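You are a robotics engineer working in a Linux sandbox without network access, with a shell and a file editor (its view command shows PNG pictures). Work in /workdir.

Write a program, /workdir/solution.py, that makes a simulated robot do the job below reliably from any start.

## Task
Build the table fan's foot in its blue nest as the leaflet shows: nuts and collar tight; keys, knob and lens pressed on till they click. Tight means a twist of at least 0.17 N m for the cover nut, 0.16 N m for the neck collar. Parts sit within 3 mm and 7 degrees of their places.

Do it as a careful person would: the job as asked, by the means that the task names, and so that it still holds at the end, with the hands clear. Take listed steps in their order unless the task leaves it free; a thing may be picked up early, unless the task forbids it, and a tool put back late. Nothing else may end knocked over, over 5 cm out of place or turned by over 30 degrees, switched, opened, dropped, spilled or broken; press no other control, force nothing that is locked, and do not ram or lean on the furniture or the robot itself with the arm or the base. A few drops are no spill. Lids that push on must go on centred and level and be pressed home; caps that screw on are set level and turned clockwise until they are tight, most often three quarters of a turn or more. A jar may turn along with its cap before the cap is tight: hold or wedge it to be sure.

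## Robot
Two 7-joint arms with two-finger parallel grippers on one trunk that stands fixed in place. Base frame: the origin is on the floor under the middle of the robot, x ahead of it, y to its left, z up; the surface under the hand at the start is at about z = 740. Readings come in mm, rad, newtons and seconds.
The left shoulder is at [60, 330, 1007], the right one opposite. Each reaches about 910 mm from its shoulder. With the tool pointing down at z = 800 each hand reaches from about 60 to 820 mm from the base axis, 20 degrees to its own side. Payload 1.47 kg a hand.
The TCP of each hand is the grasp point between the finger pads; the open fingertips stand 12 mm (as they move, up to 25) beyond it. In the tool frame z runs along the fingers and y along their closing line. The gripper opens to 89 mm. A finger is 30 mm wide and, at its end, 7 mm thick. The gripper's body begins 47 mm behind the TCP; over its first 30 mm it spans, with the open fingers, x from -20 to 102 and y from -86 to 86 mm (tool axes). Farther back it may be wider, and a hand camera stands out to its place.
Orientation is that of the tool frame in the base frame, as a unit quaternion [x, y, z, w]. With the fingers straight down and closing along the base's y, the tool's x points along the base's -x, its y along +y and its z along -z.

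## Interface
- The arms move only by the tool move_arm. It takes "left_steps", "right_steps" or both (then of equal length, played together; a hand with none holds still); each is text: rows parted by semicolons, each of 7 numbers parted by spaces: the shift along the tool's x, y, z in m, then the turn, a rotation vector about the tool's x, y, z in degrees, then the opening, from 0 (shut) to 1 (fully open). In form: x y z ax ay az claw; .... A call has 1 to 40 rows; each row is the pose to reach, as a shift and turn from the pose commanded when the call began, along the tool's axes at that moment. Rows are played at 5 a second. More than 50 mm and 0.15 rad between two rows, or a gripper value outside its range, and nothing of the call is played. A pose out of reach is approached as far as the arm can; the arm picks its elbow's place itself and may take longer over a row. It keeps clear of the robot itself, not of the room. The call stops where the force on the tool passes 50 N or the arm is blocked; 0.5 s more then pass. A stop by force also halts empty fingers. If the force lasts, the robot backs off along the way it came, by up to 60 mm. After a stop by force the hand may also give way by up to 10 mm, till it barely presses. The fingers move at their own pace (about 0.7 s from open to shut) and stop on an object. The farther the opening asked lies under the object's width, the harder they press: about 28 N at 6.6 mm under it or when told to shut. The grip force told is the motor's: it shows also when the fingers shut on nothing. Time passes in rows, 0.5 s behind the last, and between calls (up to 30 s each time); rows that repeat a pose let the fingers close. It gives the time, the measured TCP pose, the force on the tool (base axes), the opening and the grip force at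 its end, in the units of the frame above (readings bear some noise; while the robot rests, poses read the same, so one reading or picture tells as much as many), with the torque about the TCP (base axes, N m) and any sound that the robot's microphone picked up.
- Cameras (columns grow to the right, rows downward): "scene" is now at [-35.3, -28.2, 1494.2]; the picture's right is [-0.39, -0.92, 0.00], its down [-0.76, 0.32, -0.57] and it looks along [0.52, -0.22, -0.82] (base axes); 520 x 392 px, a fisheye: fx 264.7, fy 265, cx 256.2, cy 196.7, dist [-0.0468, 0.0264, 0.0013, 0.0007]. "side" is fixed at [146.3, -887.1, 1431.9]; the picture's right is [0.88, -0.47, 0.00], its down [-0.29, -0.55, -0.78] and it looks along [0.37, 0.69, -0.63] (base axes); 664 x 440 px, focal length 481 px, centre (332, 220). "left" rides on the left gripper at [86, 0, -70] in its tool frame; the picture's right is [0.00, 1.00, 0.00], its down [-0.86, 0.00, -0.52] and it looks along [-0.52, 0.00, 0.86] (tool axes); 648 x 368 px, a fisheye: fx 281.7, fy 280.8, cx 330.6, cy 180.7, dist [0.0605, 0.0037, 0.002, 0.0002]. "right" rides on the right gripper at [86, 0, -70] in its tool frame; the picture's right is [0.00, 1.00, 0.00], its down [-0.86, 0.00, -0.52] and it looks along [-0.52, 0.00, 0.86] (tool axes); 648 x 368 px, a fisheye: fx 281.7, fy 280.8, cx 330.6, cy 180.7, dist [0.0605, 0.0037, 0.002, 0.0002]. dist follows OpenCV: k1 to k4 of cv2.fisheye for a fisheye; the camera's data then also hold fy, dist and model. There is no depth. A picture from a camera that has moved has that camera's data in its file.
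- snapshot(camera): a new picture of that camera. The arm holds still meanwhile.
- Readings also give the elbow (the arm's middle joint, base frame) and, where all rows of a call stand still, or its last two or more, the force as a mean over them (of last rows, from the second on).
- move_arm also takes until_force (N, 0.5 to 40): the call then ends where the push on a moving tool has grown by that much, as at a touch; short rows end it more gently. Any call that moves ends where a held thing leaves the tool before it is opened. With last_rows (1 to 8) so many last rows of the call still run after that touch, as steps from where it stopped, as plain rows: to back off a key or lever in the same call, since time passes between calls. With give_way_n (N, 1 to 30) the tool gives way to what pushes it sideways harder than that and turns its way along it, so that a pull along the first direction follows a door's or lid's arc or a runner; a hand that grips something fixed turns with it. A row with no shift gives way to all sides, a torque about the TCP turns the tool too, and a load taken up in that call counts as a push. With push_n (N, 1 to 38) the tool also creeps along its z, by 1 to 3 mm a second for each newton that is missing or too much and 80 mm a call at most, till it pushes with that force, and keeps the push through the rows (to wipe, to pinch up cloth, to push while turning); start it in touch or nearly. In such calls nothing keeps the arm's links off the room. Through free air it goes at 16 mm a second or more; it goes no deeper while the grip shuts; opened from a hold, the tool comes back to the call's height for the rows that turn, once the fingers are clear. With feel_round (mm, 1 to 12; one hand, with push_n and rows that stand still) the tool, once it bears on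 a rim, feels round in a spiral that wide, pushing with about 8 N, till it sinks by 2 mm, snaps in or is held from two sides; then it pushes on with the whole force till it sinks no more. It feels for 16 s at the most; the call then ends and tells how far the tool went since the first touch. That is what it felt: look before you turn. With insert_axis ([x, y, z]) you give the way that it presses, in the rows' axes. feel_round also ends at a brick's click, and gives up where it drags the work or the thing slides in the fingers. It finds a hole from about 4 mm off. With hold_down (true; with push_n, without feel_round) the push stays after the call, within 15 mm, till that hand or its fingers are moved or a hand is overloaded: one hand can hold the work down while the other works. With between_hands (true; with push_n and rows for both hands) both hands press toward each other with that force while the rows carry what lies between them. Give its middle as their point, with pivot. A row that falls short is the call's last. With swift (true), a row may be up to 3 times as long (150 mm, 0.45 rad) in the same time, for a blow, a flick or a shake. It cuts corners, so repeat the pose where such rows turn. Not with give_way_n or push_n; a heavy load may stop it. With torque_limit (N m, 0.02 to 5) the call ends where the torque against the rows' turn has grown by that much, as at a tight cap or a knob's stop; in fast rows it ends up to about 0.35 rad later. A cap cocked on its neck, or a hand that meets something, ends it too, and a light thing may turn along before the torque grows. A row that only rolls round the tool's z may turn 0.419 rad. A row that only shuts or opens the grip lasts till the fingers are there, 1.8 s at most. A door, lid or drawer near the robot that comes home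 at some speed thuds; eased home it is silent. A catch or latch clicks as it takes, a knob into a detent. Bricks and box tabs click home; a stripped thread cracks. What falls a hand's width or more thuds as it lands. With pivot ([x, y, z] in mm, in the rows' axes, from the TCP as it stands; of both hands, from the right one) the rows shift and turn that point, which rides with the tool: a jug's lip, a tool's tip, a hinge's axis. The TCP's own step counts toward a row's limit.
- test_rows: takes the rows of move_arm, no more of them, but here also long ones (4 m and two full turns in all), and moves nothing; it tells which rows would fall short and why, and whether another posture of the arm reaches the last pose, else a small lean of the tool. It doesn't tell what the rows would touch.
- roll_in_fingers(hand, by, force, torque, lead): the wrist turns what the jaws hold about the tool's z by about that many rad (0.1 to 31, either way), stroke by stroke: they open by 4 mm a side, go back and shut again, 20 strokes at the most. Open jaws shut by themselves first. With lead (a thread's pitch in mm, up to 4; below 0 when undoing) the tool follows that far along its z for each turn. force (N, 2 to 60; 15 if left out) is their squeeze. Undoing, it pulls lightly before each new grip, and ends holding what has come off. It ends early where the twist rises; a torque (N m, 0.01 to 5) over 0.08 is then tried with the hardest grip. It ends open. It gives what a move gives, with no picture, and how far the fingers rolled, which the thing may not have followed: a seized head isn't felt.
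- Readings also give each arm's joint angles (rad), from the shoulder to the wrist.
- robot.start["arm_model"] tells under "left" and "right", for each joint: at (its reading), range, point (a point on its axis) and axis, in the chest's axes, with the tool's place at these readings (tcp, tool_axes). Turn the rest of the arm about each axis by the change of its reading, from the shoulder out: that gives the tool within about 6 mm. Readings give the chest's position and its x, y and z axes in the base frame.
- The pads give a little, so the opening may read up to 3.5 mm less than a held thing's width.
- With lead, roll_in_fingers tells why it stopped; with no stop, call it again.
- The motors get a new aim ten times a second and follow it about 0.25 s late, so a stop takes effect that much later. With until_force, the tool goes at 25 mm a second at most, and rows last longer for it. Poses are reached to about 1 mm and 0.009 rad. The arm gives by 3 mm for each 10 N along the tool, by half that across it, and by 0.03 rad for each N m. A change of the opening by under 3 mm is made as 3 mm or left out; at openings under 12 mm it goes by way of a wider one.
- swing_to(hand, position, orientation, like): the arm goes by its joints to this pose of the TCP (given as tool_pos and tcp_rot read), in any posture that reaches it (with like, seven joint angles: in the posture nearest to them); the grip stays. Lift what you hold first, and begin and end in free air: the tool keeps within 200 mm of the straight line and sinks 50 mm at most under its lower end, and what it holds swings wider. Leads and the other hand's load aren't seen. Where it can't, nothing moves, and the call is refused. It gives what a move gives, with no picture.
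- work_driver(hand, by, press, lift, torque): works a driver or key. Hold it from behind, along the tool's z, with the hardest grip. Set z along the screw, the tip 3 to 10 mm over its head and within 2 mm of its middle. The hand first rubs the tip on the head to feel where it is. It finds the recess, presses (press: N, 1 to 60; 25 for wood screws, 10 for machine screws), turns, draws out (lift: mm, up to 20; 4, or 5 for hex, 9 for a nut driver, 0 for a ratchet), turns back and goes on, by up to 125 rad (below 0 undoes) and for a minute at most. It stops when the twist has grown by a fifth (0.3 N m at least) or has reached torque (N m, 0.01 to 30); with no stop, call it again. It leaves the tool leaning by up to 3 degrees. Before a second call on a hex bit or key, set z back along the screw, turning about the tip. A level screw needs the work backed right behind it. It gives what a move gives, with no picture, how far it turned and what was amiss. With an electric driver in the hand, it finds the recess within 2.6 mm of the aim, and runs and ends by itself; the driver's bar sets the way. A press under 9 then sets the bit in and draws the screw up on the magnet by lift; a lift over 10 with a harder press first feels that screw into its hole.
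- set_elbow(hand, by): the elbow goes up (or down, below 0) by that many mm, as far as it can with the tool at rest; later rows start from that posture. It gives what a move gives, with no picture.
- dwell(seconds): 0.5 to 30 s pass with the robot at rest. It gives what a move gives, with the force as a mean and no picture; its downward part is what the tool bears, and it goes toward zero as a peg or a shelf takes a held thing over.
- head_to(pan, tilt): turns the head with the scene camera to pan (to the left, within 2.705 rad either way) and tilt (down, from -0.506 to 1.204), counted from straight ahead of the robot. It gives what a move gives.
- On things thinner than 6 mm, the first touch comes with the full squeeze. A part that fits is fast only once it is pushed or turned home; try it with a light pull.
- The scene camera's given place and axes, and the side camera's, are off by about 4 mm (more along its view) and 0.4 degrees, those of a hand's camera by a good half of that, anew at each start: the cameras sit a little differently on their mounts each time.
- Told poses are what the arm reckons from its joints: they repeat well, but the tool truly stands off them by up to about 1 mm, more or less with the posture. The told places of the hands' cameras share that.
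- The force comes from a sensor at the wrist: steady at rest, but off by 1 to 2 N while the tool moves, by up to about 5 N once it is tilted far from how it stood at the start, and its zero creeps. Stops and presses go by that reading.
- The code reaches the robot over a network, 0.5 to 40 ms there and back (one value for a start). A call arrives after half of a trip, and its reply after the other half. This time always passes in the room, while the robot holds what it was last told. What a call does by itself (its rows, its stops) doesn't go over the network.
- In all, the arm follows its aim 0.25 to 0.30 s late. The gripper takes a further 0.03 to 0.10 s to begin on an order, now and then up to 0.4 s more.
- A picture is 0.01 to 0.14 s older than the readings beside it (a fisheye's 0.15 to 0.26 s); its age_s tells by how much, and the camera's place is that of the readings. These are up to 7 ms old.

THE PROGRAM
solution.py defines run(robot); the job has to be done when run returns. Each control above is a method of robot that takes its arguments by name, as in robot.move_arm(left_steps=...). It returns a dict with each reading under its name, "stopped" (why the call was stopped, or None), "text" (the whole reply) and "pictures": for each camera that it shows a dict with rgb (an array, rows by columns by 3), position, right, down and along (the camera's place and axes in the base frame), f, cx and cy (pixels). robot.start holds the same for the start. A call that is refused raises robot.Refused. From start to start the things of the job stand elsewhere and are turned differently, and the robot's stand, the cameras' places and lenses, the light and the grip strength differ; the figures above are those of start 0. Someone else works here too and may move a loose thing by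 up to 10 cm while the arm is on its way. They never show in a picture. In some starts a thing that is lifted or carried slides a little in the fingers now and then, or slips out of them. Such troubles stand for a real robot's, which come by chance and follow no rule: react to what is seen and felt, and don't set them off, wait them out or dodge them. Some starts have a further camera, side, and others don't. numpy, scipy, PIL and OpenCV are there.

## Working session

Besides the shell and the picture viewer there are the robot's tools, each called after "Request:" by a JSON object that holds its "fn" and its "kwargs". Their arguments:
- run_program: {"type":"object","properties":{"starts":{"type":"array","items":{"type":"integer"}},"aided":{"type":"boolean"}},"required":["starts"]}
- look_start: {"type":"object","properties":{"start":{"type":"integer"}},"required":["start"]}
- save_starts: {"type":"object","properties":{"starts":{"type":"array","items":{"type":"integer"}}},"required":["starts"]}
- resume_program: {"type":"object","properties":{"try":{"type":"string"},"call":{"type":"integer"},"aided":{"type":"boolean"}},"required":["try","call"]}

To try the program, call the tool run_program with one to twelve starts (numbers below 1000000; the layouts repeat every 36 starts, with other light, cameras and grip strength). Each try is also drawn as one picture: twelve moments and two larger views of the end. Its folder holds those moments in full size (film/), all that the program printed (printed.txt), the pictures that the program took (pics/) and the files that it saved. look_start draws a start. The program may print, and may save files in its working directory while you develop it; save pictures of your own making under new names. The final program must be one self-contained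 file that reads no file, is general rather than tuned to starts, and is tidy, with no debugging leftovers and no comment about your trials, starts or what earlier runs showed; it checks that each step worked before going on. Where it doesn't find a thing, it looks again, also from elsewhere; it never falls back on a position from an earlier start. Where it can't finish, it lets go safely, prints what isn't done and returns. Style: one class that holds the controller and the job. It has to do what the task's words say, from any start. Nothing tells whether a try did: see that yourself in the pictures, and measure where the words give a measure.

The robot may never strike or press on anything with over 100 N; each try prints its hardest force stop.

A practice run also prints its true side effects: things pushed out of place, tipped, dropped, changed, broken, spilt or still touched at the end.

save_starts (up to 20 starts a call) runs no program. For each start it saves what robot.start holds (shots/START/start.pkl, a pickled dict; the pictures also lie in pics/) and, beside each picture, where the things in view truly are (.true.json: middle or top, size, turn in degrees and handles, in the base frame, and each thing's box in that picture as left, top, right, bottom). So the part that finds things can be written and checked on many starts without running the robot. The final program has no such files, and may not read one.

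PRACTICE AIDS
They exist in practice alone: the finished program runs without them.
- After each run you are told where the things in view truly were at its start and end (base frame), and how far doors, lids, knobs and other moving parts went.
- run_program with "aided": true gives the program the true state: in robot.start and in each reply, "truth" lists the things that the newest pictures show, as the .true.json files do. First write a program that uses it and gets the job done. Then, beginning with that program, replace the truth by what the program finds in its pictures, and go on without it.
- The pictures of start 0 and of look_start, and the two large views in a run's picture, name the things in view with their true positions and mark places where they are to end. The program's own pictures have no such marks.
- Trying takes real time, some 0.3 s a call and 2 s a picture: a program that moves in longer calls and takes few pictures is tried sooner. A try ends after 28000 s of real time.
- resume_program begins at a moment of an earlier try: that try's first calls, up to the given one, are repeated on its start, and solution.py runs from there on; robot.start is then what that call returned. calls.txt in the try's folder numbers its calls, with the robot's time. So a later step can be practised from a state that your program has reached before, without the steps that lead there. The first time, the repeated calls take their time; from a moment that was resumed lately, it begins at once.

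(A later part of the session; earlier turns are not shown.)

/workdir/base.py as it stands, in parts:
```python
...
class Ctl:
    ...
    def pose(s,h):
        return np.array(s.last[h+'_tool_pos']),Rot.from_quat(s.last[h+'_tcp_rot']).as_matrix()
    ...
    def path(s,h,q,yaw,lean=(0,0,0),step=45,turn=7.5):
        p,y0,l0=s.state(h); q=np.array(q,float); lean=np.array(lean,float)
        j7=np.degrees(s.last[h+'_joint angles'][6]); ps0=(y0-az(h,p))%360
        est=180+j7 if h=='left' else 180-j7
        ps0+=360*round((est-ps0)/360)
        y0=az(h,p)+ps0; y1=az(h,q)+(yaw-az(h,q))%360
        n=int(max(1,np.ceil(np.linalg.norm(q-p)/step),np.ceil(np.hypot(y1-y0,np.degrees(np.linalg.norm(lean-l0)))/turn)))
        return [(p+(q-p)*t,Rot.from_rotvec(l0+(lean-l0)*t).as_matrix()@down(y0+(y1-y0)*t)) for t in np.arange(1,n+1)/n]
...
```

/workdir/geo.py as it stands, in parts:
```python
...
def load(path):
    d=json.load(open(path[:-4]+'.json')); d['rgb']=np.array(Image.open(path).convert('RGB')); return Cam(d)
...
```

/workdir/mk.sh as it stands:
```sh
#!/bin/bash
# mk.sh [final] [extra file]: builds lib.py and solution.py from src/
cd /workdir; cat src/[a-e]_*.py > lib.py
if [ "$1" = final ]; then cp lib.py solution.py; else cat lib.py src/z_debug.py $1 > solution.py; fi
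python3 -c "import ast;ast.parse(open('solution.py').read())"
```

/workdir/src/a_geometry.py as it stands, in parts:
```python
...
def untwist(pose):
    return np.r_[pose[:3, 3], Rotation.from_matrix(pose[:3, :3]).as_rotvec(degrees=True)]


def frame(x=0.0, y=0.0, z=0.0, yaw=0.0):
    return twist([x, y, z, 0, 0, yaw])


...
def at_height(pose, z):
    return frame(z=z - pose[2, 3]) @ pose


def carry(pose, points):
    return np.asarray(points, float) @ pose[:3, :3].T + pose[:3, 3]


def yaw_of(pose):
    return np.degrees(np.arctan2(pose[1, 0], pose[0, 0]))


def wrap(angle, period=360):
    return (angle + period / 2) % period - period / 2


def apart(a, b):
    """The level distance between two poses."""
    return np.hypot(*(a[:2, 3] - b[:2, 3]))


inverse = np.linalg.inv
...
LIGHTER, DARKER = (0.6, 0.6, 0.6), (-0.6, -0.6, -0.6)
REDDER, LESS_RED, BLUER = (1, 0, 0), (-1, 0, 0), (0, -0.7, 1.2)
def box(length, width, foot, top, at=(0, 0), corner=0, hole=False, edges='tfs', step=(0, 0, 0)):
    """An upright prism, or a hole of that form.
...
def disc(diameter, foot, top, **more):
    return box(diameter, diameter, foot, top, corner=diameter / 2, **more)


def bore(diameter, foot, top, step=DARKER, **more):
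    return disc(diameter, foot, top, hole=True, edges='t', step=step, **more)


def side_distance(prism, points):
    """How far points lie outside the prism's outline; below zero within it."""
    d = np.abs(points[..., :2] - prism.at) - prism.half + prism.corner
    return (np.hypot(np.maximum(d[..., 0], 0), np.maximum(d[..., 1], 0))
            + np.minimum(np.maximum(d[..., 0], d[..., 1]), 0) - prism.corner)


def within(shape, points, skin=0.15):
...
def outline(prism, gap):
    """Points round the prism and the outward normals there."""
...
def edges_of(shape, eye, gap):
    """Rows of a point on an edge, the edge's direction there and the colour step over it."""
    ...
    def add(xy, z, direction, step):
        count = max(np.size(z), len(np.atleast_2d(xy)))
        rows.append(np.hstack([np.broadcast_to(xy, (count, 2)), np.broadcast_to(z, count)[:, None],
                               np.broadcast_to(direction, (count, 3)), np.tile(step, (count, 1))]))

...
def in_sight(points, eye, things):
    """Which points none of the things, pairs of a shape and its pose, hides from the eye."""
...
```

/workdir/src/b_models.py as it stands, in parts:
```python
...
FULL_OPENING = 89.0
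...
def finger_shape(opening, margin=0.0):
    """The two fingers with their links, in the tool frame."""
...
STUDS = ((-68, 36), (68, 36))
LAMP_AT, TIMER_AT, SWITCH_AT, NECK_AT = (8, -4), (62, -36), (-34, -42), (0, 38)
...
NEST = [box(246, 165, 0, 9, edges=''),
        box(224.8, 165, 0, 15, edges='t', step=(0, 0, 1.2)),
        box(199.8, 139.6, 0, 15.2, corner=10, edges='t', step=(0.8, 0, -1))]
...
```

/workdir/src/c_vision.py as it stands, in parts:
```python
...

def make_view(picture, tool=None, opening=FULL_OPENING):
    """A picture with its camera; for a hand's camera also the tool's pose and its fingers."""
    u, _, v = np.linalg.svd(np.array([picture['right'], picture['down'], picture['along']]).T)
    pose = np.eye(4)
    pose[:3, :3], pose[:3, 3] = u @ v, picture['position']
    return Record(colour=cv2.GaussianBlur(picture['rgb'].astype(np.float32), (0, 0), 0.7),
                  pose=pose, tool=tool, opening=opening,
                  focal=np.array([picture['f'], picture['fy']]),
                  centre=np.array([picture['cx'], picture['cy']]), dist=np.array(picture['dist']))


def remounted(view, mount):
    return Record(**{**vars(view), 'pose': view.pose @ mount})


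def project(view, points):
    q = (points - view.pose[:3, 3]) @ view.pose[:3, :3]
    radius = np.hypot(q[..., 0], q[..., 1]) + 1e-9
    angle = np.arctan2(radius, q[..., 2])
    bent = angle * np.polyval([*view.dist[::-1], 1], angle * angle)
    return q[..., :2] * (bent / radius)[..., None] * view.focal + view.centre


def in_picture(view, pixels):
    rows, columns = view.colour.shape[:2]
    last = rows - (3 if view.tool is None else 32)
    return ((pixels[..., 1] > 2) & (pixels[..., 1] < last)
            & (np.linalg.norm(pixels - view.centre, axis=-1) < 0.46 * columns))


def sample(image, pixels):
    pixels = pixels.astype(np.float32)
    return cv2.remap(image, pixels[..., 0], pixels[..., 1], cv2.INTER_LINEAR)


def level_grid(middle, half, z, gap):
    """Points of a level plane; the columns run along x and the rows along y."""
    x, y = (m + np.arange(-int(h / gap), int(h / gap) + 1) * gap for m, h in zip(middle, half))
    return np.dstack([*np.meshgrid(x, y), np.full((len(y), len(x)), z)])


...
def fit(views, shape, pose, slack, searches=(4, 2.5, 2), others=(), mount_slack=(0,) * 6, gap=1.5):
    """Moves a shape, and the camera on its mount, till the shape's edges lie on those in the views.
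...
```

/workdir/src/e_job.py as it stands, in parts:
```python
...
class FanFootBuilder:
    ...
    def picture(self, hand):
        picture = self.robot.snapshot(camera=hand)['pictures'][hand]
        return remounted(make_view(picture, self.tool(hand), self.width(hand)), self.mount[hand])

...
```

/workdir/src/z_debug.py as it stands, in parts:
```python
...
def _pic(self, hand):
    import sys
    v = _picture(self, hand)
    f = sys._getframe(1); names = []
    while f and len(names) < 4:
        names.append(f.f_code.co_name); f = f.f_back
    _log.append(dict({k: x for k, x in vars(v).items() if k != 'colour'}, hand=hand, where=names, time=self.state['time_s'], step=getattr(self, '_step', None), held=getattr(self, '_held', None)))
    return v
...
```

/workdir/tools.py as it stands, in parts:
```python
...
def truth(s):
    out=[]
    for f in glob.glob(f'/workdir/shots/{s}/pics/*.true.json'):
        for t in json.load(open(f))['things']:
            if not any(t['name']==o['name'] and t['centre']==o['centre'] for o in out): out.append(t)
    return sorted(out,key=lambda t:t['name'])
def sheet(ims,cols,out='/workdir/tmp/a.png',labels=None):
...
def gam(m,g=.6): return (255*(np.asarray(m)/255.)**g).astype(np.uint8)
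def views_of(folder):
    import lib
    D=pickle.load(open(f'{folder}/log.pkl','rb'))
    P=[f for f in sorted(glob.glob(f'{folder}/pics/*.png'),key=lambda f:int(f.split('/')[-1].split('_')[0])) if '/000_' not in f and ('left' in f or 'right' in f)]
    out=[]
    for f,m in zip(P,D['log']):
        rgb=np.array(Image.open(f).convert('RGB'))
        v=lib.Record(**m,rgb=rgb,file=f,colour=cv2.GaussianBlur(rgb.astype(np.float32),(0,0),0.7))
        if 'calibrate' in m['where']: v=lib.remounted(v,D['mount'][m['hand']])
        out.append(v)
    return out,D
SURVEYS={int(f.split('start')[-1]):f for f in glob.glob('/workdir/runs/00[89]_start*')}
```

```bash
cd /workdir && cat > t2.py <<'EOF'
from tools import *; from lib import *
np.set_printoptions(suppress=True,linewidth=220,precision=2)
spots={'iron weight':(20,[(14,0),(-14,0),(0,14),(0,-14)]),'run capacitor':(26,[(0,0),(0,5),(0,-5)]),'terminal block':(18,[(6,0),(-6,0),(6,4),(-6,-4)]),'speed switch':(24,[(0,8),(0,-8),(22,0),(-22,0),(42,0)]),
'clockwork timer':(26,[(13,13),(-13,13),(13,-13),(-13,-13)]),'pilot lamp':(46,[(0,0)]),'top cover':(38,[(-50,0),(50,0),(20,-40)]),'trim ring':(8,[(19,0),(-19,0),(0,19),(0,-19)]),'neck tube':(70,[(11,0),(-11,0),(0,11),(0,-11)]),'cover nut':(12,[(7.5,0),(-7.5,0),(0,7.5),(0,-7.5)]),'piano key':(14,[(0,0)])}
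C={}
for s,f in sorted(SURVEYS.items()):
    V,D=views_of(f); T=truth(s)
    for v in V:
        if 'survey' not in v.where: continue
        nest=D['nest'][v.hand]
        g=level_grid(nest[:2,3]+[50,0],(200,520),740,8); p=project(v,g); ok=in_picture(v,p)&(np.linalg.norm(g-v.pose[:3,3],axis=2)<430)
        c=sample(v.colour,p)[ok]; c=c[(c[:,1]>1.5*c[:,0])&(c[:,1]>0.85*c[:,2])]; m=np.median(c,0)
        gain=110/m[[1,1,2]]
        for t in T:
            if t['name'] not in spots: continue
            z,pts=spots[t['name']]; P=carry(frame(*t['centre'][:2],740,t['yaw']),[[(*q,z) for q in pts]])
            p=project(v,P)
            if not in_picture(v,p).all() or np.hypot(*(P[0,0,:2]-v.pose[:2,3]))>230 or not in_sight(P[0],v.pose[:3,3],[(finger_shape(89,3),v.tool)]).all(): continue
            c=np.median(sample(v.colour,p)[0],0)*gain; n=t['name']
            if n=='piano key': n+=' '+('blue' if c[2]>1.5*c[0] else 'red' if c[0]>1.8*c[1] else 'yellow' if c[0]>1.5*c[2] else 'white')
            C.setdefault(n,[]).append(c)
for n,c in sorted(C.items()):
    c=np.array(c); q=lambda x:np.percentile(x,[2,10,50,90,98])
    print(f'{n:17s}',len(c),'max',q(c.max(1)).round(),'lnR/G',q(np.log(c[:,0]/c[:,1])),'lnB/G',q(np.log(c[:,2]/c[:,1])))
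EOF
python3 t2.py; grep -n "def \|^[A-Z_]* =" m6.py | head -20; sed -n 1,60p m6.py | cut -c1-260
```

```text
clockwork timer   33 max [121. 188. 204. 217. 229.] lnR/G [-0.02 -0.    0.04  0.07  0.09] lnB/G [-0.27 -0.24 -0.22 -0.19 -0.13]
cover nut         109 max [ 40. 107. 166. 239. 275.] lnR/G [-0.06  0.    0.19  0.27  0.3 ] lnB/G [-1.21 -1.15 -0.99 -0.19 -0.01]
iron weight       89 max [63. 67. 73. 81. 88.] lnR/G [-0.03 -0.03  0.05  0.08  0.1 ] lnB/G [-0.09 -0.08 -0.07 -0.06 -0.05]
neck tube         31 max [106. 109. 161. 205. 220.] lnR/G [-0.25 -0.17 -0.08 -0.03 -0.02] lnB/G [-0.04 -0.04 -0.02 -0.    0.04]
piano key blue    42 max [145. 158. 192. 209. 219.] lnR/G [-0.63 -0.57 -0.44 -0.26 -0.17] lnB/G [0.28 0.32 0.46 0.52 0.54]
piano key red     44 max [141. 178. 199. 219. 227.] lnR/G [0.63 0.75 0.95 1.07 1.12] lnB/G [-0.18 -0.15 -0.13 -0.09 -0.05]
piano key white   68 max [ 32.  36. 226. 265. 274.] lnR/G [-0.2  -0.14 -0.02  0.01  0.02] lnB/G [-0.1  -0.09 -0.05 -0.    0.02]
piano key yellow  55 max [151. 182. 224. 243. 258.] lnR/G [0.08 0.1  0.14 0.36 0.53] lnB/G [-1.18 -1.15 -0.97 -0.23 -0.05]
pilot lamp        44 max [103. 186. 210. 232. 259.] lnR/G [-0.02  0.07  0.22  0.28  0.3 ] lnB/G [-0.54 -0.53 -0.46 -0.23 -0.05]
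run capacitor     42 max [ 33.  44.  52.  80. 134.] lnR/G [-0.1  -0.09 -0.01  0.04  0.07] lnB/G [-0.06 -0.05 -0.02 -0.    0.01]
speed switch      55 max [ 37.  77.  95. 119. 125.] lnR/G [-0.06  0.09  0.27  0.35  0.4 ] lnB/G [-0.32 -0.3  -0.21 -0.08 -0.04]
terminal block    37 max [ 45. 114. 145. 159. 171.] lnR/G [-0.64 -0.6  -0.49 -0.31 -0.09] lnB/G [-0.43 -0.41 -0.37 -0.24 -0.06]
top cover         42 max [196. 207. 226. 248. 259.] lnR/G [-0.04 -0.03  0.01  0.02  0.02] lnB/G [-0.09 -0.09 -0.07 -0.05 -0.03]
trim ring         43 max [ 92. 106. 154. 217. 264.] lnR/G [-0.15 -0.11 -0.06 -0.04 -0.02] lnB/G [-0.08 -0.07 -0.03 -0.01 -0.  ]
3:def init(tag,fn,z):
from m4 import *
import geo
def init(tag,fn,z):
    out=[]
    for v in V:
        if v.tag==tag:
            g=np.stack(np.meshgrid(np.arange(-50,50,.5),np.arange(-50,50,.5)),-1)+fn[0]
            uv=project(v,np.dstack([g,np.full(g.shape[:2],740.+z)])).astype(np.float32); m=fn[1](cv2.remap(v.smooth,uv[...,0],uv[...,1],1)); out.append(m)
    m=np.all(out,0); return g[m].mean(0)
k=init('knob',([555,-535],lambda c:c[...,0]>.75*c[...,1]),15); l=init('lens',([683,-378],lambda c:c[...,0]>1.2*c[...,1]),11); print(k,l)
A=go('knob',dict(x=k[0],y=k[1],yaw=0,o=28,h=16),lambda q:[cyl(0,0,q.o,0,q.h)],['yaw'])
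A+=go('lens',dict(x=l[0],y=l[1],yaw=0,o=15,h=12),lambda q:[cyl(0,0,q.o,0,q.h)],['yaw'])
A+=go('socket',dict(x=581,y=268,yaw=0,l=30,w=42,h=3,o=20,i=13,th=15),lambda q:[solid(0,0,q.l,q.w,0,q.h,edges='t'),cyl(0,0,q.o,q.h,q.th,edges='t'),cyl(0,0,q.i,q.h,q.th,hole=True,edges='t',pol=(-1,-1,-1))],zoom=2)
sheet([m[:250,:270] for m in A],4)
for tag,c in dict(knob=(*k,15),lens=(*l,11),ring=(412+19,-543.3,7),tube=(393.4+11,-438.2,70),collar=(415+17,-272,16),cap=(685,-111,26),key=(403,-136,14),switch=(699,136,24),timer=(721+10,-2,26),lamp=(536,108,46),weight=(533,175,20),nut=(443,98,12),term=(377,48
    print(tag,[tuple(int(x) for x in v.smooth[tuple(project(v,np.array(c)+[0,0,740]).astype(int)[::-1].clip(0,367))]) for v in V if v.tag==tag][:4])
```

```bash
cd /workdir && cat > t3.py <<'EOF'
from tools import *; from lib import *
ims=[];L=[]
for s in (1,2,3,4,5,7,9,12):
    V,D=views_of(SURVEYS[s]); nest=D['nest']['left']
    S=[v for v in V if 'survey' in v.where]
    g=level_grid(nest[:2,3]+[270,0],(130,320),740,1); out=np.zeros(g.shape,np.float32)
    for v,sel in ((S[2],g[...,1]>=nest[1,3]),(S[8],g[...,1]<nest[1,3])):
        out[sel]=sample(v.colour,project(v,g))[sel]
    m=np.ascontiguousarray(out.transpose(1,0,2)[::-1,::-1])
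    for d in (250,270,290,310): m[130-(d-270),::6]=(255,0,0)
    m[::6,320]=(255,0,0);m[::6,120]=(255,0,0);m[::6,520]=(255,0,0)
    ims.append(m); L.append((s,nest[:2,3].round().tolist()))
sheet(ims,2,'tmp/a.png',L)
EOF
python3 t3.py
```

```text
(no output)
```

View /workdir/tmp/a.png

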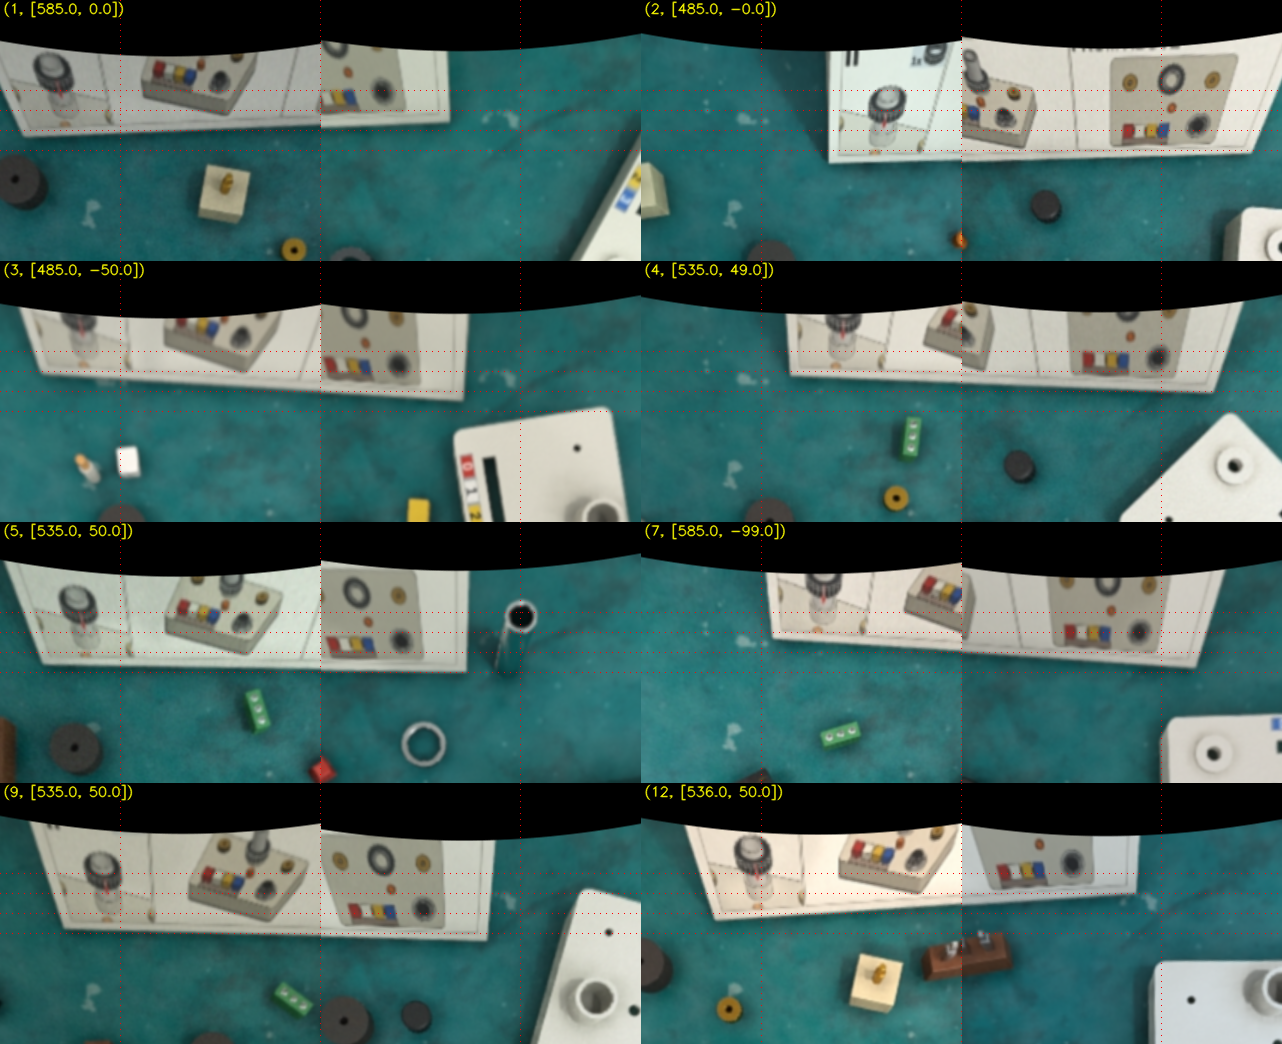

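```bash
cd /workdir && cat > t4.py <<'EOF'
from tools import *; from lib import *
import geo
s=2; f=SURVEYS[s]
V,D=views_of(f); nest=D['nest']['left']
ims=[]
L=frame(485+242,-82,740,1.3)
def draw(m,pr):
    for lean,h in ((20,300),):
        P=carry(L,[[0,-212,0],[0,212,0],[h*np.sin(np.radians(lean)),212,h*np.cos(np.radians(lean))],[h*np.sin(np.radians(lean)),-212,h*np.cos(np.radians(lean))],[0,-212,0]])
        for a,b in zip(P,P[1:]):
            for q in pr(np.linspace(a,b,40)): cv2.circle(m,(int(q[0]),int(q[1])),1,(255,0,0),-1)
for n in ('000_side','006_scene'):
    p=f'{f}/pics/{n}.png'
    import os
    if not os.path.exists(p): continue
    j=json.load(open(p[:-3]+'json')); m=np.array(Image.open(p).convert('RGB'))
    R=np.array([j['right'],j['down'],j['along']]).T
    if 'dist' in j and j.get('model','')!='' and n!='000_side':
        v=make_view({**j,'rgb':m}); pr=lambda P:project(v,P)
    else:
        pr=lambda P:(lambda q:q[:,:2]/q[:,2:]*j['f']+[j['cx'],j['cy']])((P-j['position'])@R)
    draw(m,pr); ims.append(m)
sheet(ims,2,'tmp/a.png')
EOF
python3 t4.py; ls runs/009_start2/pics | head
```

```text
000_left.json
000_left.png
000_right.json
000_right.png
000_scene.json
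000_scene.png
000_side.json
000_side.png
006_scene.json
006_scene.png
```

View /workdir/tmp/a.png

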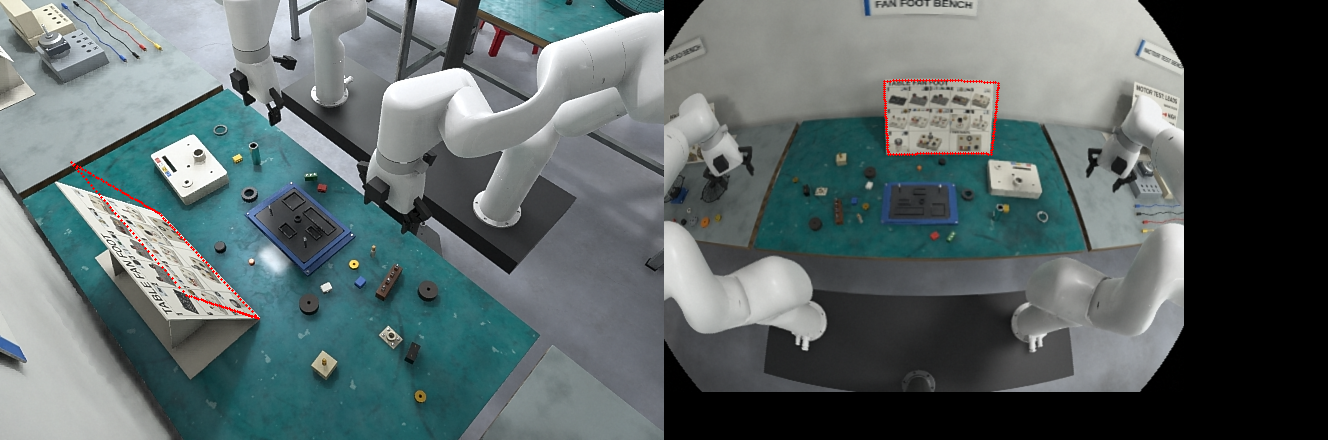

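```bash
cd /workdir && cat > t4.py <<'EOF'
from tools import *; from lib import *
import os
ims=[]
for s,(dx,dy,yaw) in {2:(242,-82,1.3),1:(272,85,2.1),7:(269,-25,-4),12:(276,35,3.7)}.items():
  f=SURVEYS[s]; V,D=views_of(f); nest=D['nest']['left']
  L=frame(nest[0,3]+dx,nest[1,3]+dy,740,yaw)
  def draw(m,pr):
    for lean,h in ((30,300),):
        P=carry(L,[[0,-212,0],[0,212,0],[h*np.sin(np.radians(lean)),212,h*np.cos(np.radians(lean))],[h*np.sin(np.radians(lean)),-212,h*np.cos(np.radians(lean))],[0,-212,0]])
        for a,b in zip(P,P[1:]):
            for q in pr(np.linspace(a,b,14)): cv2.circle(m,(int(q[0]),int(q[1])),1,(255,0,0),-1)
  for p in [f'{f}/pics/000_side.png']+glob.glob(f'{f}/pics/00[1-9]_scene.png'):
    if not os.path.exists(p): continue
    j=json.load(open(p[:-3]+'json')); m=np.array(Image.open(p).convert('RGB'))
    R=np.array([j['right'],j['down'],j['along']]).T
    if 'scene' in p:
        v=make_view({**j,'rgb':m}); pr=lambda P:project(v,P)
    else:
        pr=lambda P:(lambda q:q[:,:2]/q[:,2:]*j['f']+[j['cx'],j['cy']])((P-j['position'])@R)
    draw(m,pr); ims.append(m if 'side' in p else cv2.resize(m[20:240,100:432],None,fx=2,fy=2))
sheet([cv2.resize(m,None,fx=.66,fy=.66,interpolation=cv2.INTER_AREA) for m in ims],3,'tmp/a.png')
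EOF
python3 t4.py
```

```text
(no output)
```

View /workdir/tmp/a.png

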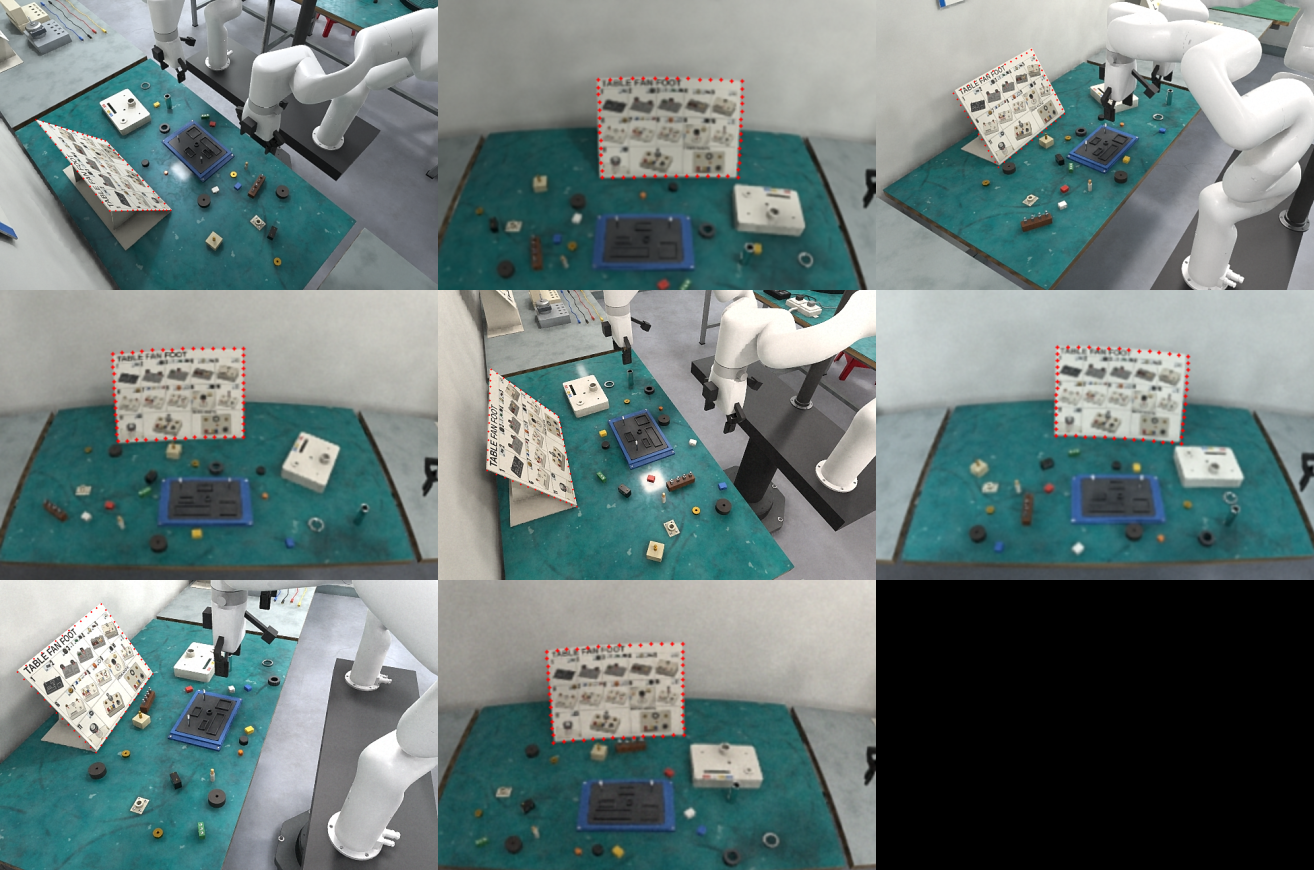

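```bash
cd /workdir
cat >> src/b_models.py <<'EOF'
BENCH_SOCKET = [box(32, 44, 0, 3), disc(21, 3, 14)]
BENCH_SOCKET_AT = (-370, 50)
LEAFLET = [box(200, 424, 0, z + 20, at=(100 + z * np.tan(np.radians(30)), 0), edges='')
           for z in range(0, 260, 20)]


def tint(brightness, redness, blueness):
    """The ranges of a colour's tones, as tones_of gives them."""
    return np.array([np.log(brightness), redness, blueness]).T


BLACK = tint((25, 115), (-0.2, 0.25), (-0.2, 0.12))
WHITE = tint((160, 400), (-0.15, 0.12), (-0.2, 0.12))
CHROME = tint((85, 400), (-0.3, 0.1), (-0.15, 0.12))
BRASS = tint((90, 400), (-0.05, 0.4), (-1.6, -0.25))
PAPER = tint((70, 400), (-0.2, 0.2), (-0.3, 0.15))
KEY_TINTS = {'red': tint((110, 300), (0.55, 1.6), (-0.4, 0.15)), 'white': WHITE,
             'yellow': tint((140, 400), (0, 0.3), (-1.6, -0.4)),
             'blue': tint((110, 300), (-0.9, -0.1), (0.25, 0.9))}


def kind(name, shape, face, colour, period, grips):
    """A kind of part.

    It is found by the colour of its level face at that height. period is the turn after which it
    looks the same, zero for a round part. Each of the grips is the hand's heading in the part's
    frame (None for any), the width there and the fingertips' height over the part's foot.
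    """
    solid = np.vstack([outline(prism, 2)[0] for prism in shape])
    return Record(name=name, shape=shape, face=face, colour=colour, period=period, grips=grips,
                  radius=np.linalg.norm(solid, axis=1).max(),
                  height=max(prism.top for prism in shape))


WEIGHT = kind('weight', [disc(46, 0, 20, step=(0, -1, -1)), bore(7, 0, 20)], 20, BLACK, 0,
              [(None, 46, 9.5)])
CAPACITOR = kind('capacitor', [box(38, 20, 0, 26, step=(0, -1, -1)), box(24, 6, 26, 32, edges='')],
                 26, BLACK, 180, [(0, 20, 10), (90, 38, 10)])
TERMINAL = kind('terminal block', [box(36, 14, 0, 18)], 18,
                tint((70, 220), (-0.8, -0.05), (-0.7, -0.17)), 180, [(0, 14, 9.5), (90, 36, 9.5)])
LAMP = kind('lamp', [disc(12, 0, 31, step=REDDER), disc(8, 31, 46, edges='ts', step=REDDER)], 46,
            tint((130, 400), (0.05, 0.45), (-0.8, -0.2)), 0, [(None, 12, 14)])
SWITCH = kind('switch', [box(92, 24, 0, 24, step=(0.7, -0.7, -0.7))]
              + [box(side, side, foot, top, at=(x, 0), edges='')
                 for x in STEMS for side, foot, top in ((8, 24, 39), (4, 39, 47.5))],
              24, tint((45, 170), (0.08, 0.7), (-0.6, -0.07)), 180, [(0, 24, 10)])
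TIMER = kind('timer', [box(40, 40, 0, 26, step=REDDER), disc(9, 26, 44.5, edges='s', step=(0, -0.5, -1)),
                       disc(6, 44.5, 52, edges='s')],
             26, tint((130, 300), (-0.1, 0.2), (-0.4, -0.12)), 90, [(0, 40, 10)])
COVER = kind('cover', [box(200, 140, 0, 38, corner=10, edges='tf', step=REDDER),
                       disc(34, 38, 60, at=NECK_AT, edges='t'), bore(26, 38, 60, at=NECK_AT),
                       disc(32, 38, 43, at=TIMER_AT, edges=''), bore(12, 0, 43, at=TIMER_AT),
                       bore(9.8, 0, 38, at=LAMP_AT),
                       box(77.5, 11.8, 0, 38, at=SWITCH_AT, hole=True, edges='t', step=DARKER)]
             + [bore(6.5, 0, 38, at=at) for at in STUDS], 38, WHITE, 360, [(0, 34, 40)])
NUT = kind('nut', [disc(23, 0, 12, step=REDDER), bore(6.5, 0, 12, step=LESS_RED)], 12, BRASS, 0,
           [(None, 23, 3)])
KEYS = [kind(f'{name} key', [box(19, 24, 0, 12.5, corner=1, step=BLUER if name == 'blue' else REDDER),
                             box(17, 22, 12.5, 14, edges='')], 13, colour, 180, [(0, 24, 6)])
        for name, colour in KEY_TINTS.items()]
RING = kind('trim ring', [disc(43, 0, 8, edges='t', step=REDDER), bore(33, 0, 8, step=LESS_RED)], 8,
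            CHROME, 0, [(None, 43, 1.5)])
LENS = kind('lens', [disc(15, 0, 11, step=REDDER)], 11, tint((120, 400), (0.33, 0.9), (-1.8, -0.45)),
            0, [(None, 15, 2.5)])
KNOB = kind('knob', [disc(28, 0, 15.5, step=(0, -1, -1))], 15.5, BLACK, 0, [(None, 28, 5)])
TUBE = kind('tube', [disc(25, 0, 70, edges='t', step=REDDER), bore(19, 0, 70, step=LESS_RED)], 70,
            CHROME, 0, [(None, 25, 35)])
COLLAR = kind('collar', [disc(45, 0, 16, step=(0, -1, -1)), bore(26, 0, 16, step=(0, 0, 0))], 16,
              BLACK, 0, [(None, 45, 5)])
EOF
python3 - <<'EOF'
import re
p='/workdir/src/c_vision.py'; s=open(p).read()
old=s[s.index('def make_view'):s.index('def remounted')]
new='''def make_view(picture, tool=None, opening=FULL_OPENING):
    """A picture with its camera; for a hand's camera also the tool's pose and its fingers."""
    u, _, v = np.linalg.svd(np.array([picture['right'], picture['down'], picture['along']]).T)
    pose = np.eye(4)
    pose[:3, :3], pose[:3, 3] = u @ v, picture['position']
    colour = cv2.GaussianBlur(picture['rgb'].astype(np.float32), (0, 0), 0.7)
    return Record(colour=colour, tones=tones_of(colour), pose=pose, tool=tool, opening=opening,
                  focal=np.array([picture['f'], picture['fy']]),
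                  centre=np.array([picture['cx'], picture['cy']]), dist=np.array(picture['dist']))


def tones_of(colour):
    """The logarithms of brightness, redness and blueness, with the teal bench as light meter."""
    red, green, blue = cv2.split(colour)
    bench = (green > 1.5 * red) & (np.abs(blue - green) < 0.2 * green) & (green > 30)
    gain = 110 / np.median(colour[bench], 0)[[1, 1, 2]] if bench.sum() > 2000 else 1
    red, green, blue = cv2.split(np.log(colour * gain + 2))
    return np.dstack([np.maximum(np.maximum(red, green), blue), red - green, blue - green])


def likeness(tones, colour):
    """One where the tones lie in the colour's ranges, falling to zero just outside them."""
    beyond = np.maximum(colour[0] - tones, tones - colour[1]).max(-1)
    return np.clip(1 - beyond / 0.12, 0, 1).astype(np.float32)


'''
open(p,'w').write(s.replace(old,new))
EOF
cat > src/d_finding.py <<'EOF'


# --------------------------------------------------------------------------------- finding parts

def unhidden(view):
    """A mask of the pixels that the fingers and the picture's border leave free."""
    pixels = np.dstack(np.meshgrid(*map(np.arange, view.colour.shape[1::-1])))
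    mask = in_picture(view, pixels).astype(np.float32)
    for prism in finger_shape(view.opening, 2.5):
        xy = outline(prism, 8)[0]
        points = np.vstack([np.c_[xy, np.full(len(xy), z)] for z in (prism.foot, prism.top)])
        hull = cv2.convexHull(project(view, carry(view.tool, points)).astype(np.int32))
        cv2.fillConvexPoly(mask, hull, 0)
    return mask


def colour_map(views, colour, grid):
    """How well the grid's points have the colour, over the views that see them from nearby."""
    total, weights = np.zeros(grid.shape[:2]), np.full(grid.shape[:2], 0.05)
    for view in views:
        if not hasattr(view, 'mask'):
            view.mask = unhidden(view)
        eye = view.pose[:3, 3]
        near = np.ix_(np.abs(grid[:, 0, 1] - eye[1]) < 300, np.abs(grid[0, :, 0] - eye[0]) < 300)
        if grid[near].size:
            pixels = project(view, grid[near])
            distance = np.linalg.norm(grid[near][..., :2] - eye[:2], axis=2)
            weight = sample(view.mask, pixels) * np.clip((300 - distance) / 130, 0, 1)
            total[near] += weight * likeness(sample(view.tones, pixels), colour)
            weights[near] += weight
    return (total / weights).astype(np.float32)


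def template_peaks(image, grid, templates, count, spacing):
    """The best places for any of the templates, which are given by their yaws: scores and poses."""
    best, yaws = np.full(image.shape, -1.0, np.float32), np.zeros(image.shape)
    for yaw, template in templates.items():
        score = cv2.filter2D(image, -1, template.astype(np.float32), borderType=cv2.BORDER_CONSTANT)
        yaws[score > best] = yaw
        best = np.maximum(best, score)
    peaks = []
    for _ in range(count):
        at = np.unravel_index(best.argmax(), best.shape)
        if best[at] > 0.2:
            peaks.append((best[at], frame(*grid[at], yaws[at])))
        best[np.linalg.norm(grid - grid[at], axis=2) < spacing] = -1
    return peaks


def face_and_margin(part, z, gap, yaw=0.0):
    """A level grid round the part, with the masks of its face and of a margin round its body."""
    grid = level_grid((0, 0), (part.radius + 8,) * 2, z, gap)
    points = carry(frame(yaw=-yaw), grid)
    body = within(part.shape, points + [0, 0, 0.5 if z == 0 else -0.5], 0)
    distance = gap * cv2.distanceTransform((~body).astype(np.uint8), cv2.DIST_L2, 3)
    return grid, body & ~within(part.shape, points + [0, 0, 2], 0), (distance > 2) & (distance < 7)


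def colour_score(views, part, pose):
    """How much better the part's colour shows on its face than on the bench round it."""
    gap = 1 + part.radius / 30
    top, face, _ = face_and_margin(part, part.face, gap)
    foot, _, margin = face_and_margin(part, 0, gap)
    shares = []
    for points in (carry(pose, top[face]), carry(pose, foot[margin])):
        seen = []
        for view in views:
            pixels = project(view, points)[None]
            free = (sample(view.mask, pixels)[0] > 0.5) & in_sight(points, view.pose[:3, 3],
                                                                   [(part.shape, pose)])
            seen += list(likeness(sample(view.tones, pixels)[0, free], part.colour))
        shares.append(sum(seen) / max(len(seen), len(points) / 3))
    return shares[0] - shares[1]


def best_views(views, pose, count=4):
    """The views that see this place best."""
    def rank(view):
        hidden = sample(view.mask, project(view, pose[None, None, :3, 3]))[0, 0] < 0.5
        return apart(view.pose, pose) + 1000 * hidden

    views = sorted(views, key=rank)[:count]
    return [view for view in views if rank(view) < max(290, rank(views[0]) + 1)]


def candidates(views, part, middle, half, bench, fixed, count):
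    """Places in an area where the part may stand, each measured and scored from zero to one."""
    gap = 1.0 if max(half) < 100 and part.radius < 60 else 1.5 if part.radius < 60 else 3.0
    grid = level_grid(middle, np.add(half, part.radius), bench + part.face, gap)
    image = colour_map(views, part.colour, grid)
    for shape, pose in fixed:
        image[within(shape, carry(inverse(pose), grid * [1, 1, 0] + [0, 0, bench + 1]))] = 0
    turns = int(np.radians(part.period) * part.radius / (2 * gap)) + 1
    templates = {}
    for yaw in np.arange(turns) * part.period / turns:
        _, face, margin = face_and_margin(part, part.face, gap, yaw)
        templates[yaw] = face / face.sum() - margin / margin.sum()
    found = []
    for _, peak in template_peaks(image, grid, templates, count, part.radius + 5):
        for turn in (0, 180) if part.period == 360 else (0,):
            pose = at_height(peak, bench) @ frame(yaw=turn)
            near = best_views(views, pose)
            result = fit(near, part.shape, pose, (3, 3, 0, 0, 0, 6 * bool(part.period)), (6, 4, 2.5))
            found.append(Record(kind=part, pose=result.pose, match=result.match,
                                score=result.match * colour_score(near, part, result.pose)))
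    return sorted(found, key=lambda item: -item.score)


def overlap(a, b):
    """Whether two sightings claim the same room."""
    return any(side_distance(one.kind.shape[0], carry(inverse(one.pose), other.pose[:3, 3])) < 3
               for one, other in ((a, b), (b, a)))


def find_parts(views, kinds, nest, fixed):
    """Sightings of the parts on the bench, as many of each kind as the list names."""
    wanted = [part.name for part in kinds]
    sightings = []
    for part in {part.name: part for part in kinds}.values():
        sightings += candidates(views, part, nest[:2, 3] + [55, 0], (270, 560), nest[2, 3], fixed,
                                3 + 2 * wanted.count(part.name) if part.radius < 60 else 1)
    found = []
    for item in sorted(sightings, key=lambda item: -item.score):
        if (item.score > LEAST_SCORE and item.kind.name in wanted
                and not any(overlap(item, other) for other in found)):
            found.append(item)
            wanted.remove(item.kind.name)
    return found, sightings


def find_leaflet(views, nest):
    """The pose of the leaflet's foot, or None."""
    gap = 3.0
    grid = level_grid(nest[:2, 3] + [270, 0], (130, 420), nest[2, 3], gap)
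    templates = {}
    for yaw in np.arange(-15, 15.1, 0.75):
        x, y, _ = cv2.split(carry(frame(yaw=-yaw), level_grid((0, 0), (75, 230), 0, gap)))
        templates[yaw] = np.sign(x) * ((np.abs(x) < 15) & (np.abs(y) < 212)) * gap ** 2 / (15 * 424)
    peaks = template_peaks(colour_map(views, PAPER, grid), grid, templates, 1, 0)
    return peaks[0][1] if peaks else None


LEAST_SCORE = 0.1
EOF
./mk.sh; sed -i 's/v=lib.Record(\*\*m,rgb=rgb,file=f,colour=cv2.GaussianBlur(rgb.astype(np.float32),(0,0),0.7))/c=cv2.GaussianBlur(rgb.astype(np.float32),(0,0),0.7); v=lib.Record(**{**m,"rgb":rgb,"file":f,"colour":c,"tones":lib.tones_of(c)})/' tools.py
sed -i "s/if k != 'colour'}/if k not in ('colour', 'tones', 'mask')}/" src/z_debug.py; ./mk.sh
cat > t5.py <<'EOF'
from tools import *; from lib import *
import sys,time
np.set_printoptions(suppress=True,linewidth=220,precision=2)
K=[WEIGHT,WEIGHT,CAPACITOR,TERMINAL,LAMP,SWITCH,TIMER,COVER,NUT,NUT,*KEYS,RING,LENS,KNOB,TUBE,COLLAR]
TN={'iron weight':'weight','run capacitor':'capacitor','pilot lamp':'lamp','speed switch':'switch','clockwork timer':'timer','top cover':'cover','neck tube':'tube','cover nut':'nut','piano key':'key'}
R={}
for s in map(int,sys.argv[1:]):
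    V,D=views_of(SURVEYS[s]); S=[v for v in V if 'survey' in v.where]; nest=D['nest']['left']; t=time.time()
    L=find_leaflet(S,nest); fixed=[(NEST,nest),(LEAFLET,L),(BENCH_SOCKET,nest@frame(*BENCH_SOCKET_AT,0,90))]
    F,A=find_parts(S,K,nest,fixed); T=truth(s); out=[]
    for f in F:
        c=[x for x in T if TN.get(x['name'],x['name']) in f.kind.name and (TN.get(x['name'],x['name'])=='key' or TN.get(x['name'],x['name'])==f.kind.name)]
        e=''
        if c:
            x=min(c,key=lambda x:np.hypot(*(f.pose[:2,3]-x['centre'][:2]))); d=np.hypot(*(f.pose[:2,3]-x['centre'][:2])); a=wrap(yaw_of(f.pose)-x['yaw'],f.kind.period) if f.kind.period else 0
            if d>2.2 or abs(a)>3: e=f' ERR {d:.1f} {a:.0f}'
        rival=max([a.score for a in A if a.kind is f.kind and not any(a is g for g in F)]+[0])
        other=max([a.score for a in A if a.kind is not f.kind and overlap(a,f)]+[0])
        out.append(f'{f.kind.name[:5]} {f.score:.2f}/{rival:.2f}/{other:.2f}{e}')
    print(s,len(F),'t',round(time.time()-t,1),'leaf',(untwist(L)[[0,1,5]]-[*nest[:2,3],0]).round(),'|',', '.join(sorted(out)),flush=True)
    pickle.dump(dict(parts=[(f.kind.name,f.pose) for f in F],leaflet=L,nest=nest),open(f'tmp/found{s}.pkl','wb'))
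EOF
(python3 t5.py 1 2 3 & python3 t5.py 4 5 6; wait)
```

```text
1 15 t 14.1 leaf [270.  84.   2.] | capac 0.39/0.11/0.12 ERR 2.5 -1, colla 0.18/0.17/0.10, cover 0.54/0.30/0.04, knob 0.32/0.12/0.11, lamp 0.29/0.13/0.00, lens 0.53/0.00/0.00, nut 0.38/0.19/0.00, nut 0.65/0.19/0.00, switc 0.46/0.13/0.09, termi 0.60/0.12/0.00, timer 0.41/0.06/0.12, trim  0.62/0.10/0.07, tube 0.63/0.12/0.00, weigh 0.35/0.12/0.17 ERR 2.3 0, weigh 0.40/0.12/0.16
4 15 t 14.2 leaf [276. -42.  -2.] | capac 0.41/0.09/0.19, colla 0.16/0.13/0.07, cover 0.61/0.38/0.10, knob 0.39/0.19/0.09, lamp 0.55/0.13/0.00, lens 0.44/0.04/0.00, nut 0.60/0.18/0.04, nut 0.68/0.18/0.04, switc 0.51/0.15/0.06, termi 0.57/0.13/0.00, timer 0.62/0.08/0.02, trim  0.63/0.07/0.00, tube 0.83/0.15/0.00, weigh 0.40/0.12/0.12, weigh 0.44/0.12/0.13
2 15 t 14.8 leaf [240. -75.   2.] | capac 0.45/0.14/0.13, colla 0.27/0.14/0.15, cover 0.69/0.27/0.14, knob 0.33/0.13/0.11, lamp 0.30/0.14/0.00, lens 0.49/0.00/0.00, nut 0.61/0.23/0.00, nut 0.70/0.23/0.00, switc 0.26/0.14/0.00, termi 0.58/0.17/0.00, timer 0.58/0.01/0.17, trim  0.39/0.15/0.00, tube 0.55/0.19/0.00, weigh 0.39/0.10/0.11, weigh 0.41/0.10/0.14
5 15 t 16.0 leaf [255.  66.  -1.] | capac 0.41/0.17/0.14, colla 0.36/0.14/0.16, cover 0.77/0.38/0.06, knob 0.39/0.14/0.00, lamp 0.45/0.12/0.00, lens 0.42/0.00/0.00, nut 0.63/0.19/0.00, nut 0.66/0.19/0.00, switc 0.35/0.11/0.04, termi 0.62/0.21/0.00, timer 0.64/0.06/0.21, trim  0.73/0.13/0.00, tube 0.74/0.09/0.00, weigh 0.37/0.16/0.12, weigh 0.40/0.16/0.14
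3 15 t 14.8 leaf [273.  63.  -4.] | capac 0.34/0.18/0.13, colla 0.25/0.13/0.10, cover 0.61/0.35/0.06, knob 0.37/0.13/0.07, lamp 0.55/0.12/0.00, lens 0.57/0.00/0.00, nut 0.53/0.17/0.00, nut 0.55/0.17/0.00, switc 0.38/0.15/0.00, termi 0.43/0.06/0.00, timer 0.51/0.06/0.07, trim  0.80/0.06/0.00, tube 0.65/0.15/0.00, weigh 0.32/0.10/0.10, weigh 0.33/0.10/0.13
6 15 t 14.0 leaf [270.   3.   1.] | capac 0.25/0.18/0.10, colla 0.25/0.10/0.12, cover 0.70/0.34/0.05, knob 0.34/0.10/0.00, lamp 0.51/0.18/0.00, lens 0.57/0.00/0.00, nut 0.59/0.16/0.00, nut 0.60/0.16/0.03, switc 0.32/0.15/0.06, termi 0.53/0.14/0.00 ERR 0.8 -3, timer 0.62/0.00/0.08, trim  0.44/0.07/0.06, tube 0.56/0.09/0.00, weigh 0.34/0.12/0.09, weigh 0.38/0.12/0.10/workdir/lib.py:510: RuntimeWarning: overflow encountered in multiply
  distance = gap * cv2.distanceTransform((~body).astype(np.uint8), cv2.DIST_L2, 3)
/workdir/lib.py:552: RuntimeWarning: invalid value encountered in divide
  templates[yaw] = face / face.sum() - margin / margin.sum()
/workdir/lib.py:510: RuntimeWarning: overflow encountered in multiply
  distance = gap * cv2.distanceTransform((~body).astype(np.uint8), cv2.DIST_L2, 3)
/workdir/lib.py:552: RuntimeWarning: invalid value encountered in divide
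  templates[yaw] = face / face.sum() - margin / margin.sum()
```

```bash
cd /workdir && cat >> tools.py <<'EOF'
def crop(v,pose,shape=None,r=40,zoom=4,g=.7,zc=10):
    import lib
    c=lib.project(v,lib.carry(pose,[0,0,zc])); x0,y0=int(c[0]-r),int(c[1]-r)
    m=cv2.warpAffine(gam(v.rgb,g),np.array([[zoom,0,-x0*zoom+0.],[0,zoom,-y0*zoom]]),(2*r*zoom,2*r*zoom),flags=cv2.INTER_CUBIC)
    if shape is not None:
        eye=v.pose[:3,3]; rows=lib.edges_of(shape,lib.carry(lib.inverse(pose),eye),2.5); P=lib.carry(pose,rows[:,:3]); P=P[lib.in_sight(P,eye,[(shape,pose),(lib.finger_shape(v.opening,.8),v.tool)])]
        for q in (lib.project(v,P)-[x0,y0])*zoom: cv2.circle(m,(int(round(q[0])),int(round(q[1]))),1,(255,0,0),-1)
    return m
def kinds():
    import lib
    return {k.name:k for k in [lib.WEIGHT,lib.CAPACITOR,lib.TERMINAL,lib.LAMP,lib.SWITCH,lib.TIMER,lib.COVER,lib.NUT,*lib.KEYS,lib.RING,lib.LENS,lib.KNOB,lib.TUBE,lib.COLLAR]}
EOF
cat > t6.py <<'EOF'
from tools import *; from lib import *
K=kinds(); ims=[]
for s in (1,4):
    V,D=views_of(SURVEYS[s]); S=[v for v in V if 'survey' in v.where]
    for v in S: v.mask=unhidden(v)
    P=dict(pickle.load(open(f'tmp/found{s}.pkl','rb'))['parts'])
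    for n in ('collar','weight','knob','capacitor'):
        B=best_views(S,P[n])
        ims+=[crop(B[0],P[n],None,32,3),crop(B[0],P[n],K[n].shape,32,3),crop(B[-1],P[n],K[n].shape,32,3)]
sheet(ims,6)
EOF
python3 t6.py
```

```text
(no output)
```

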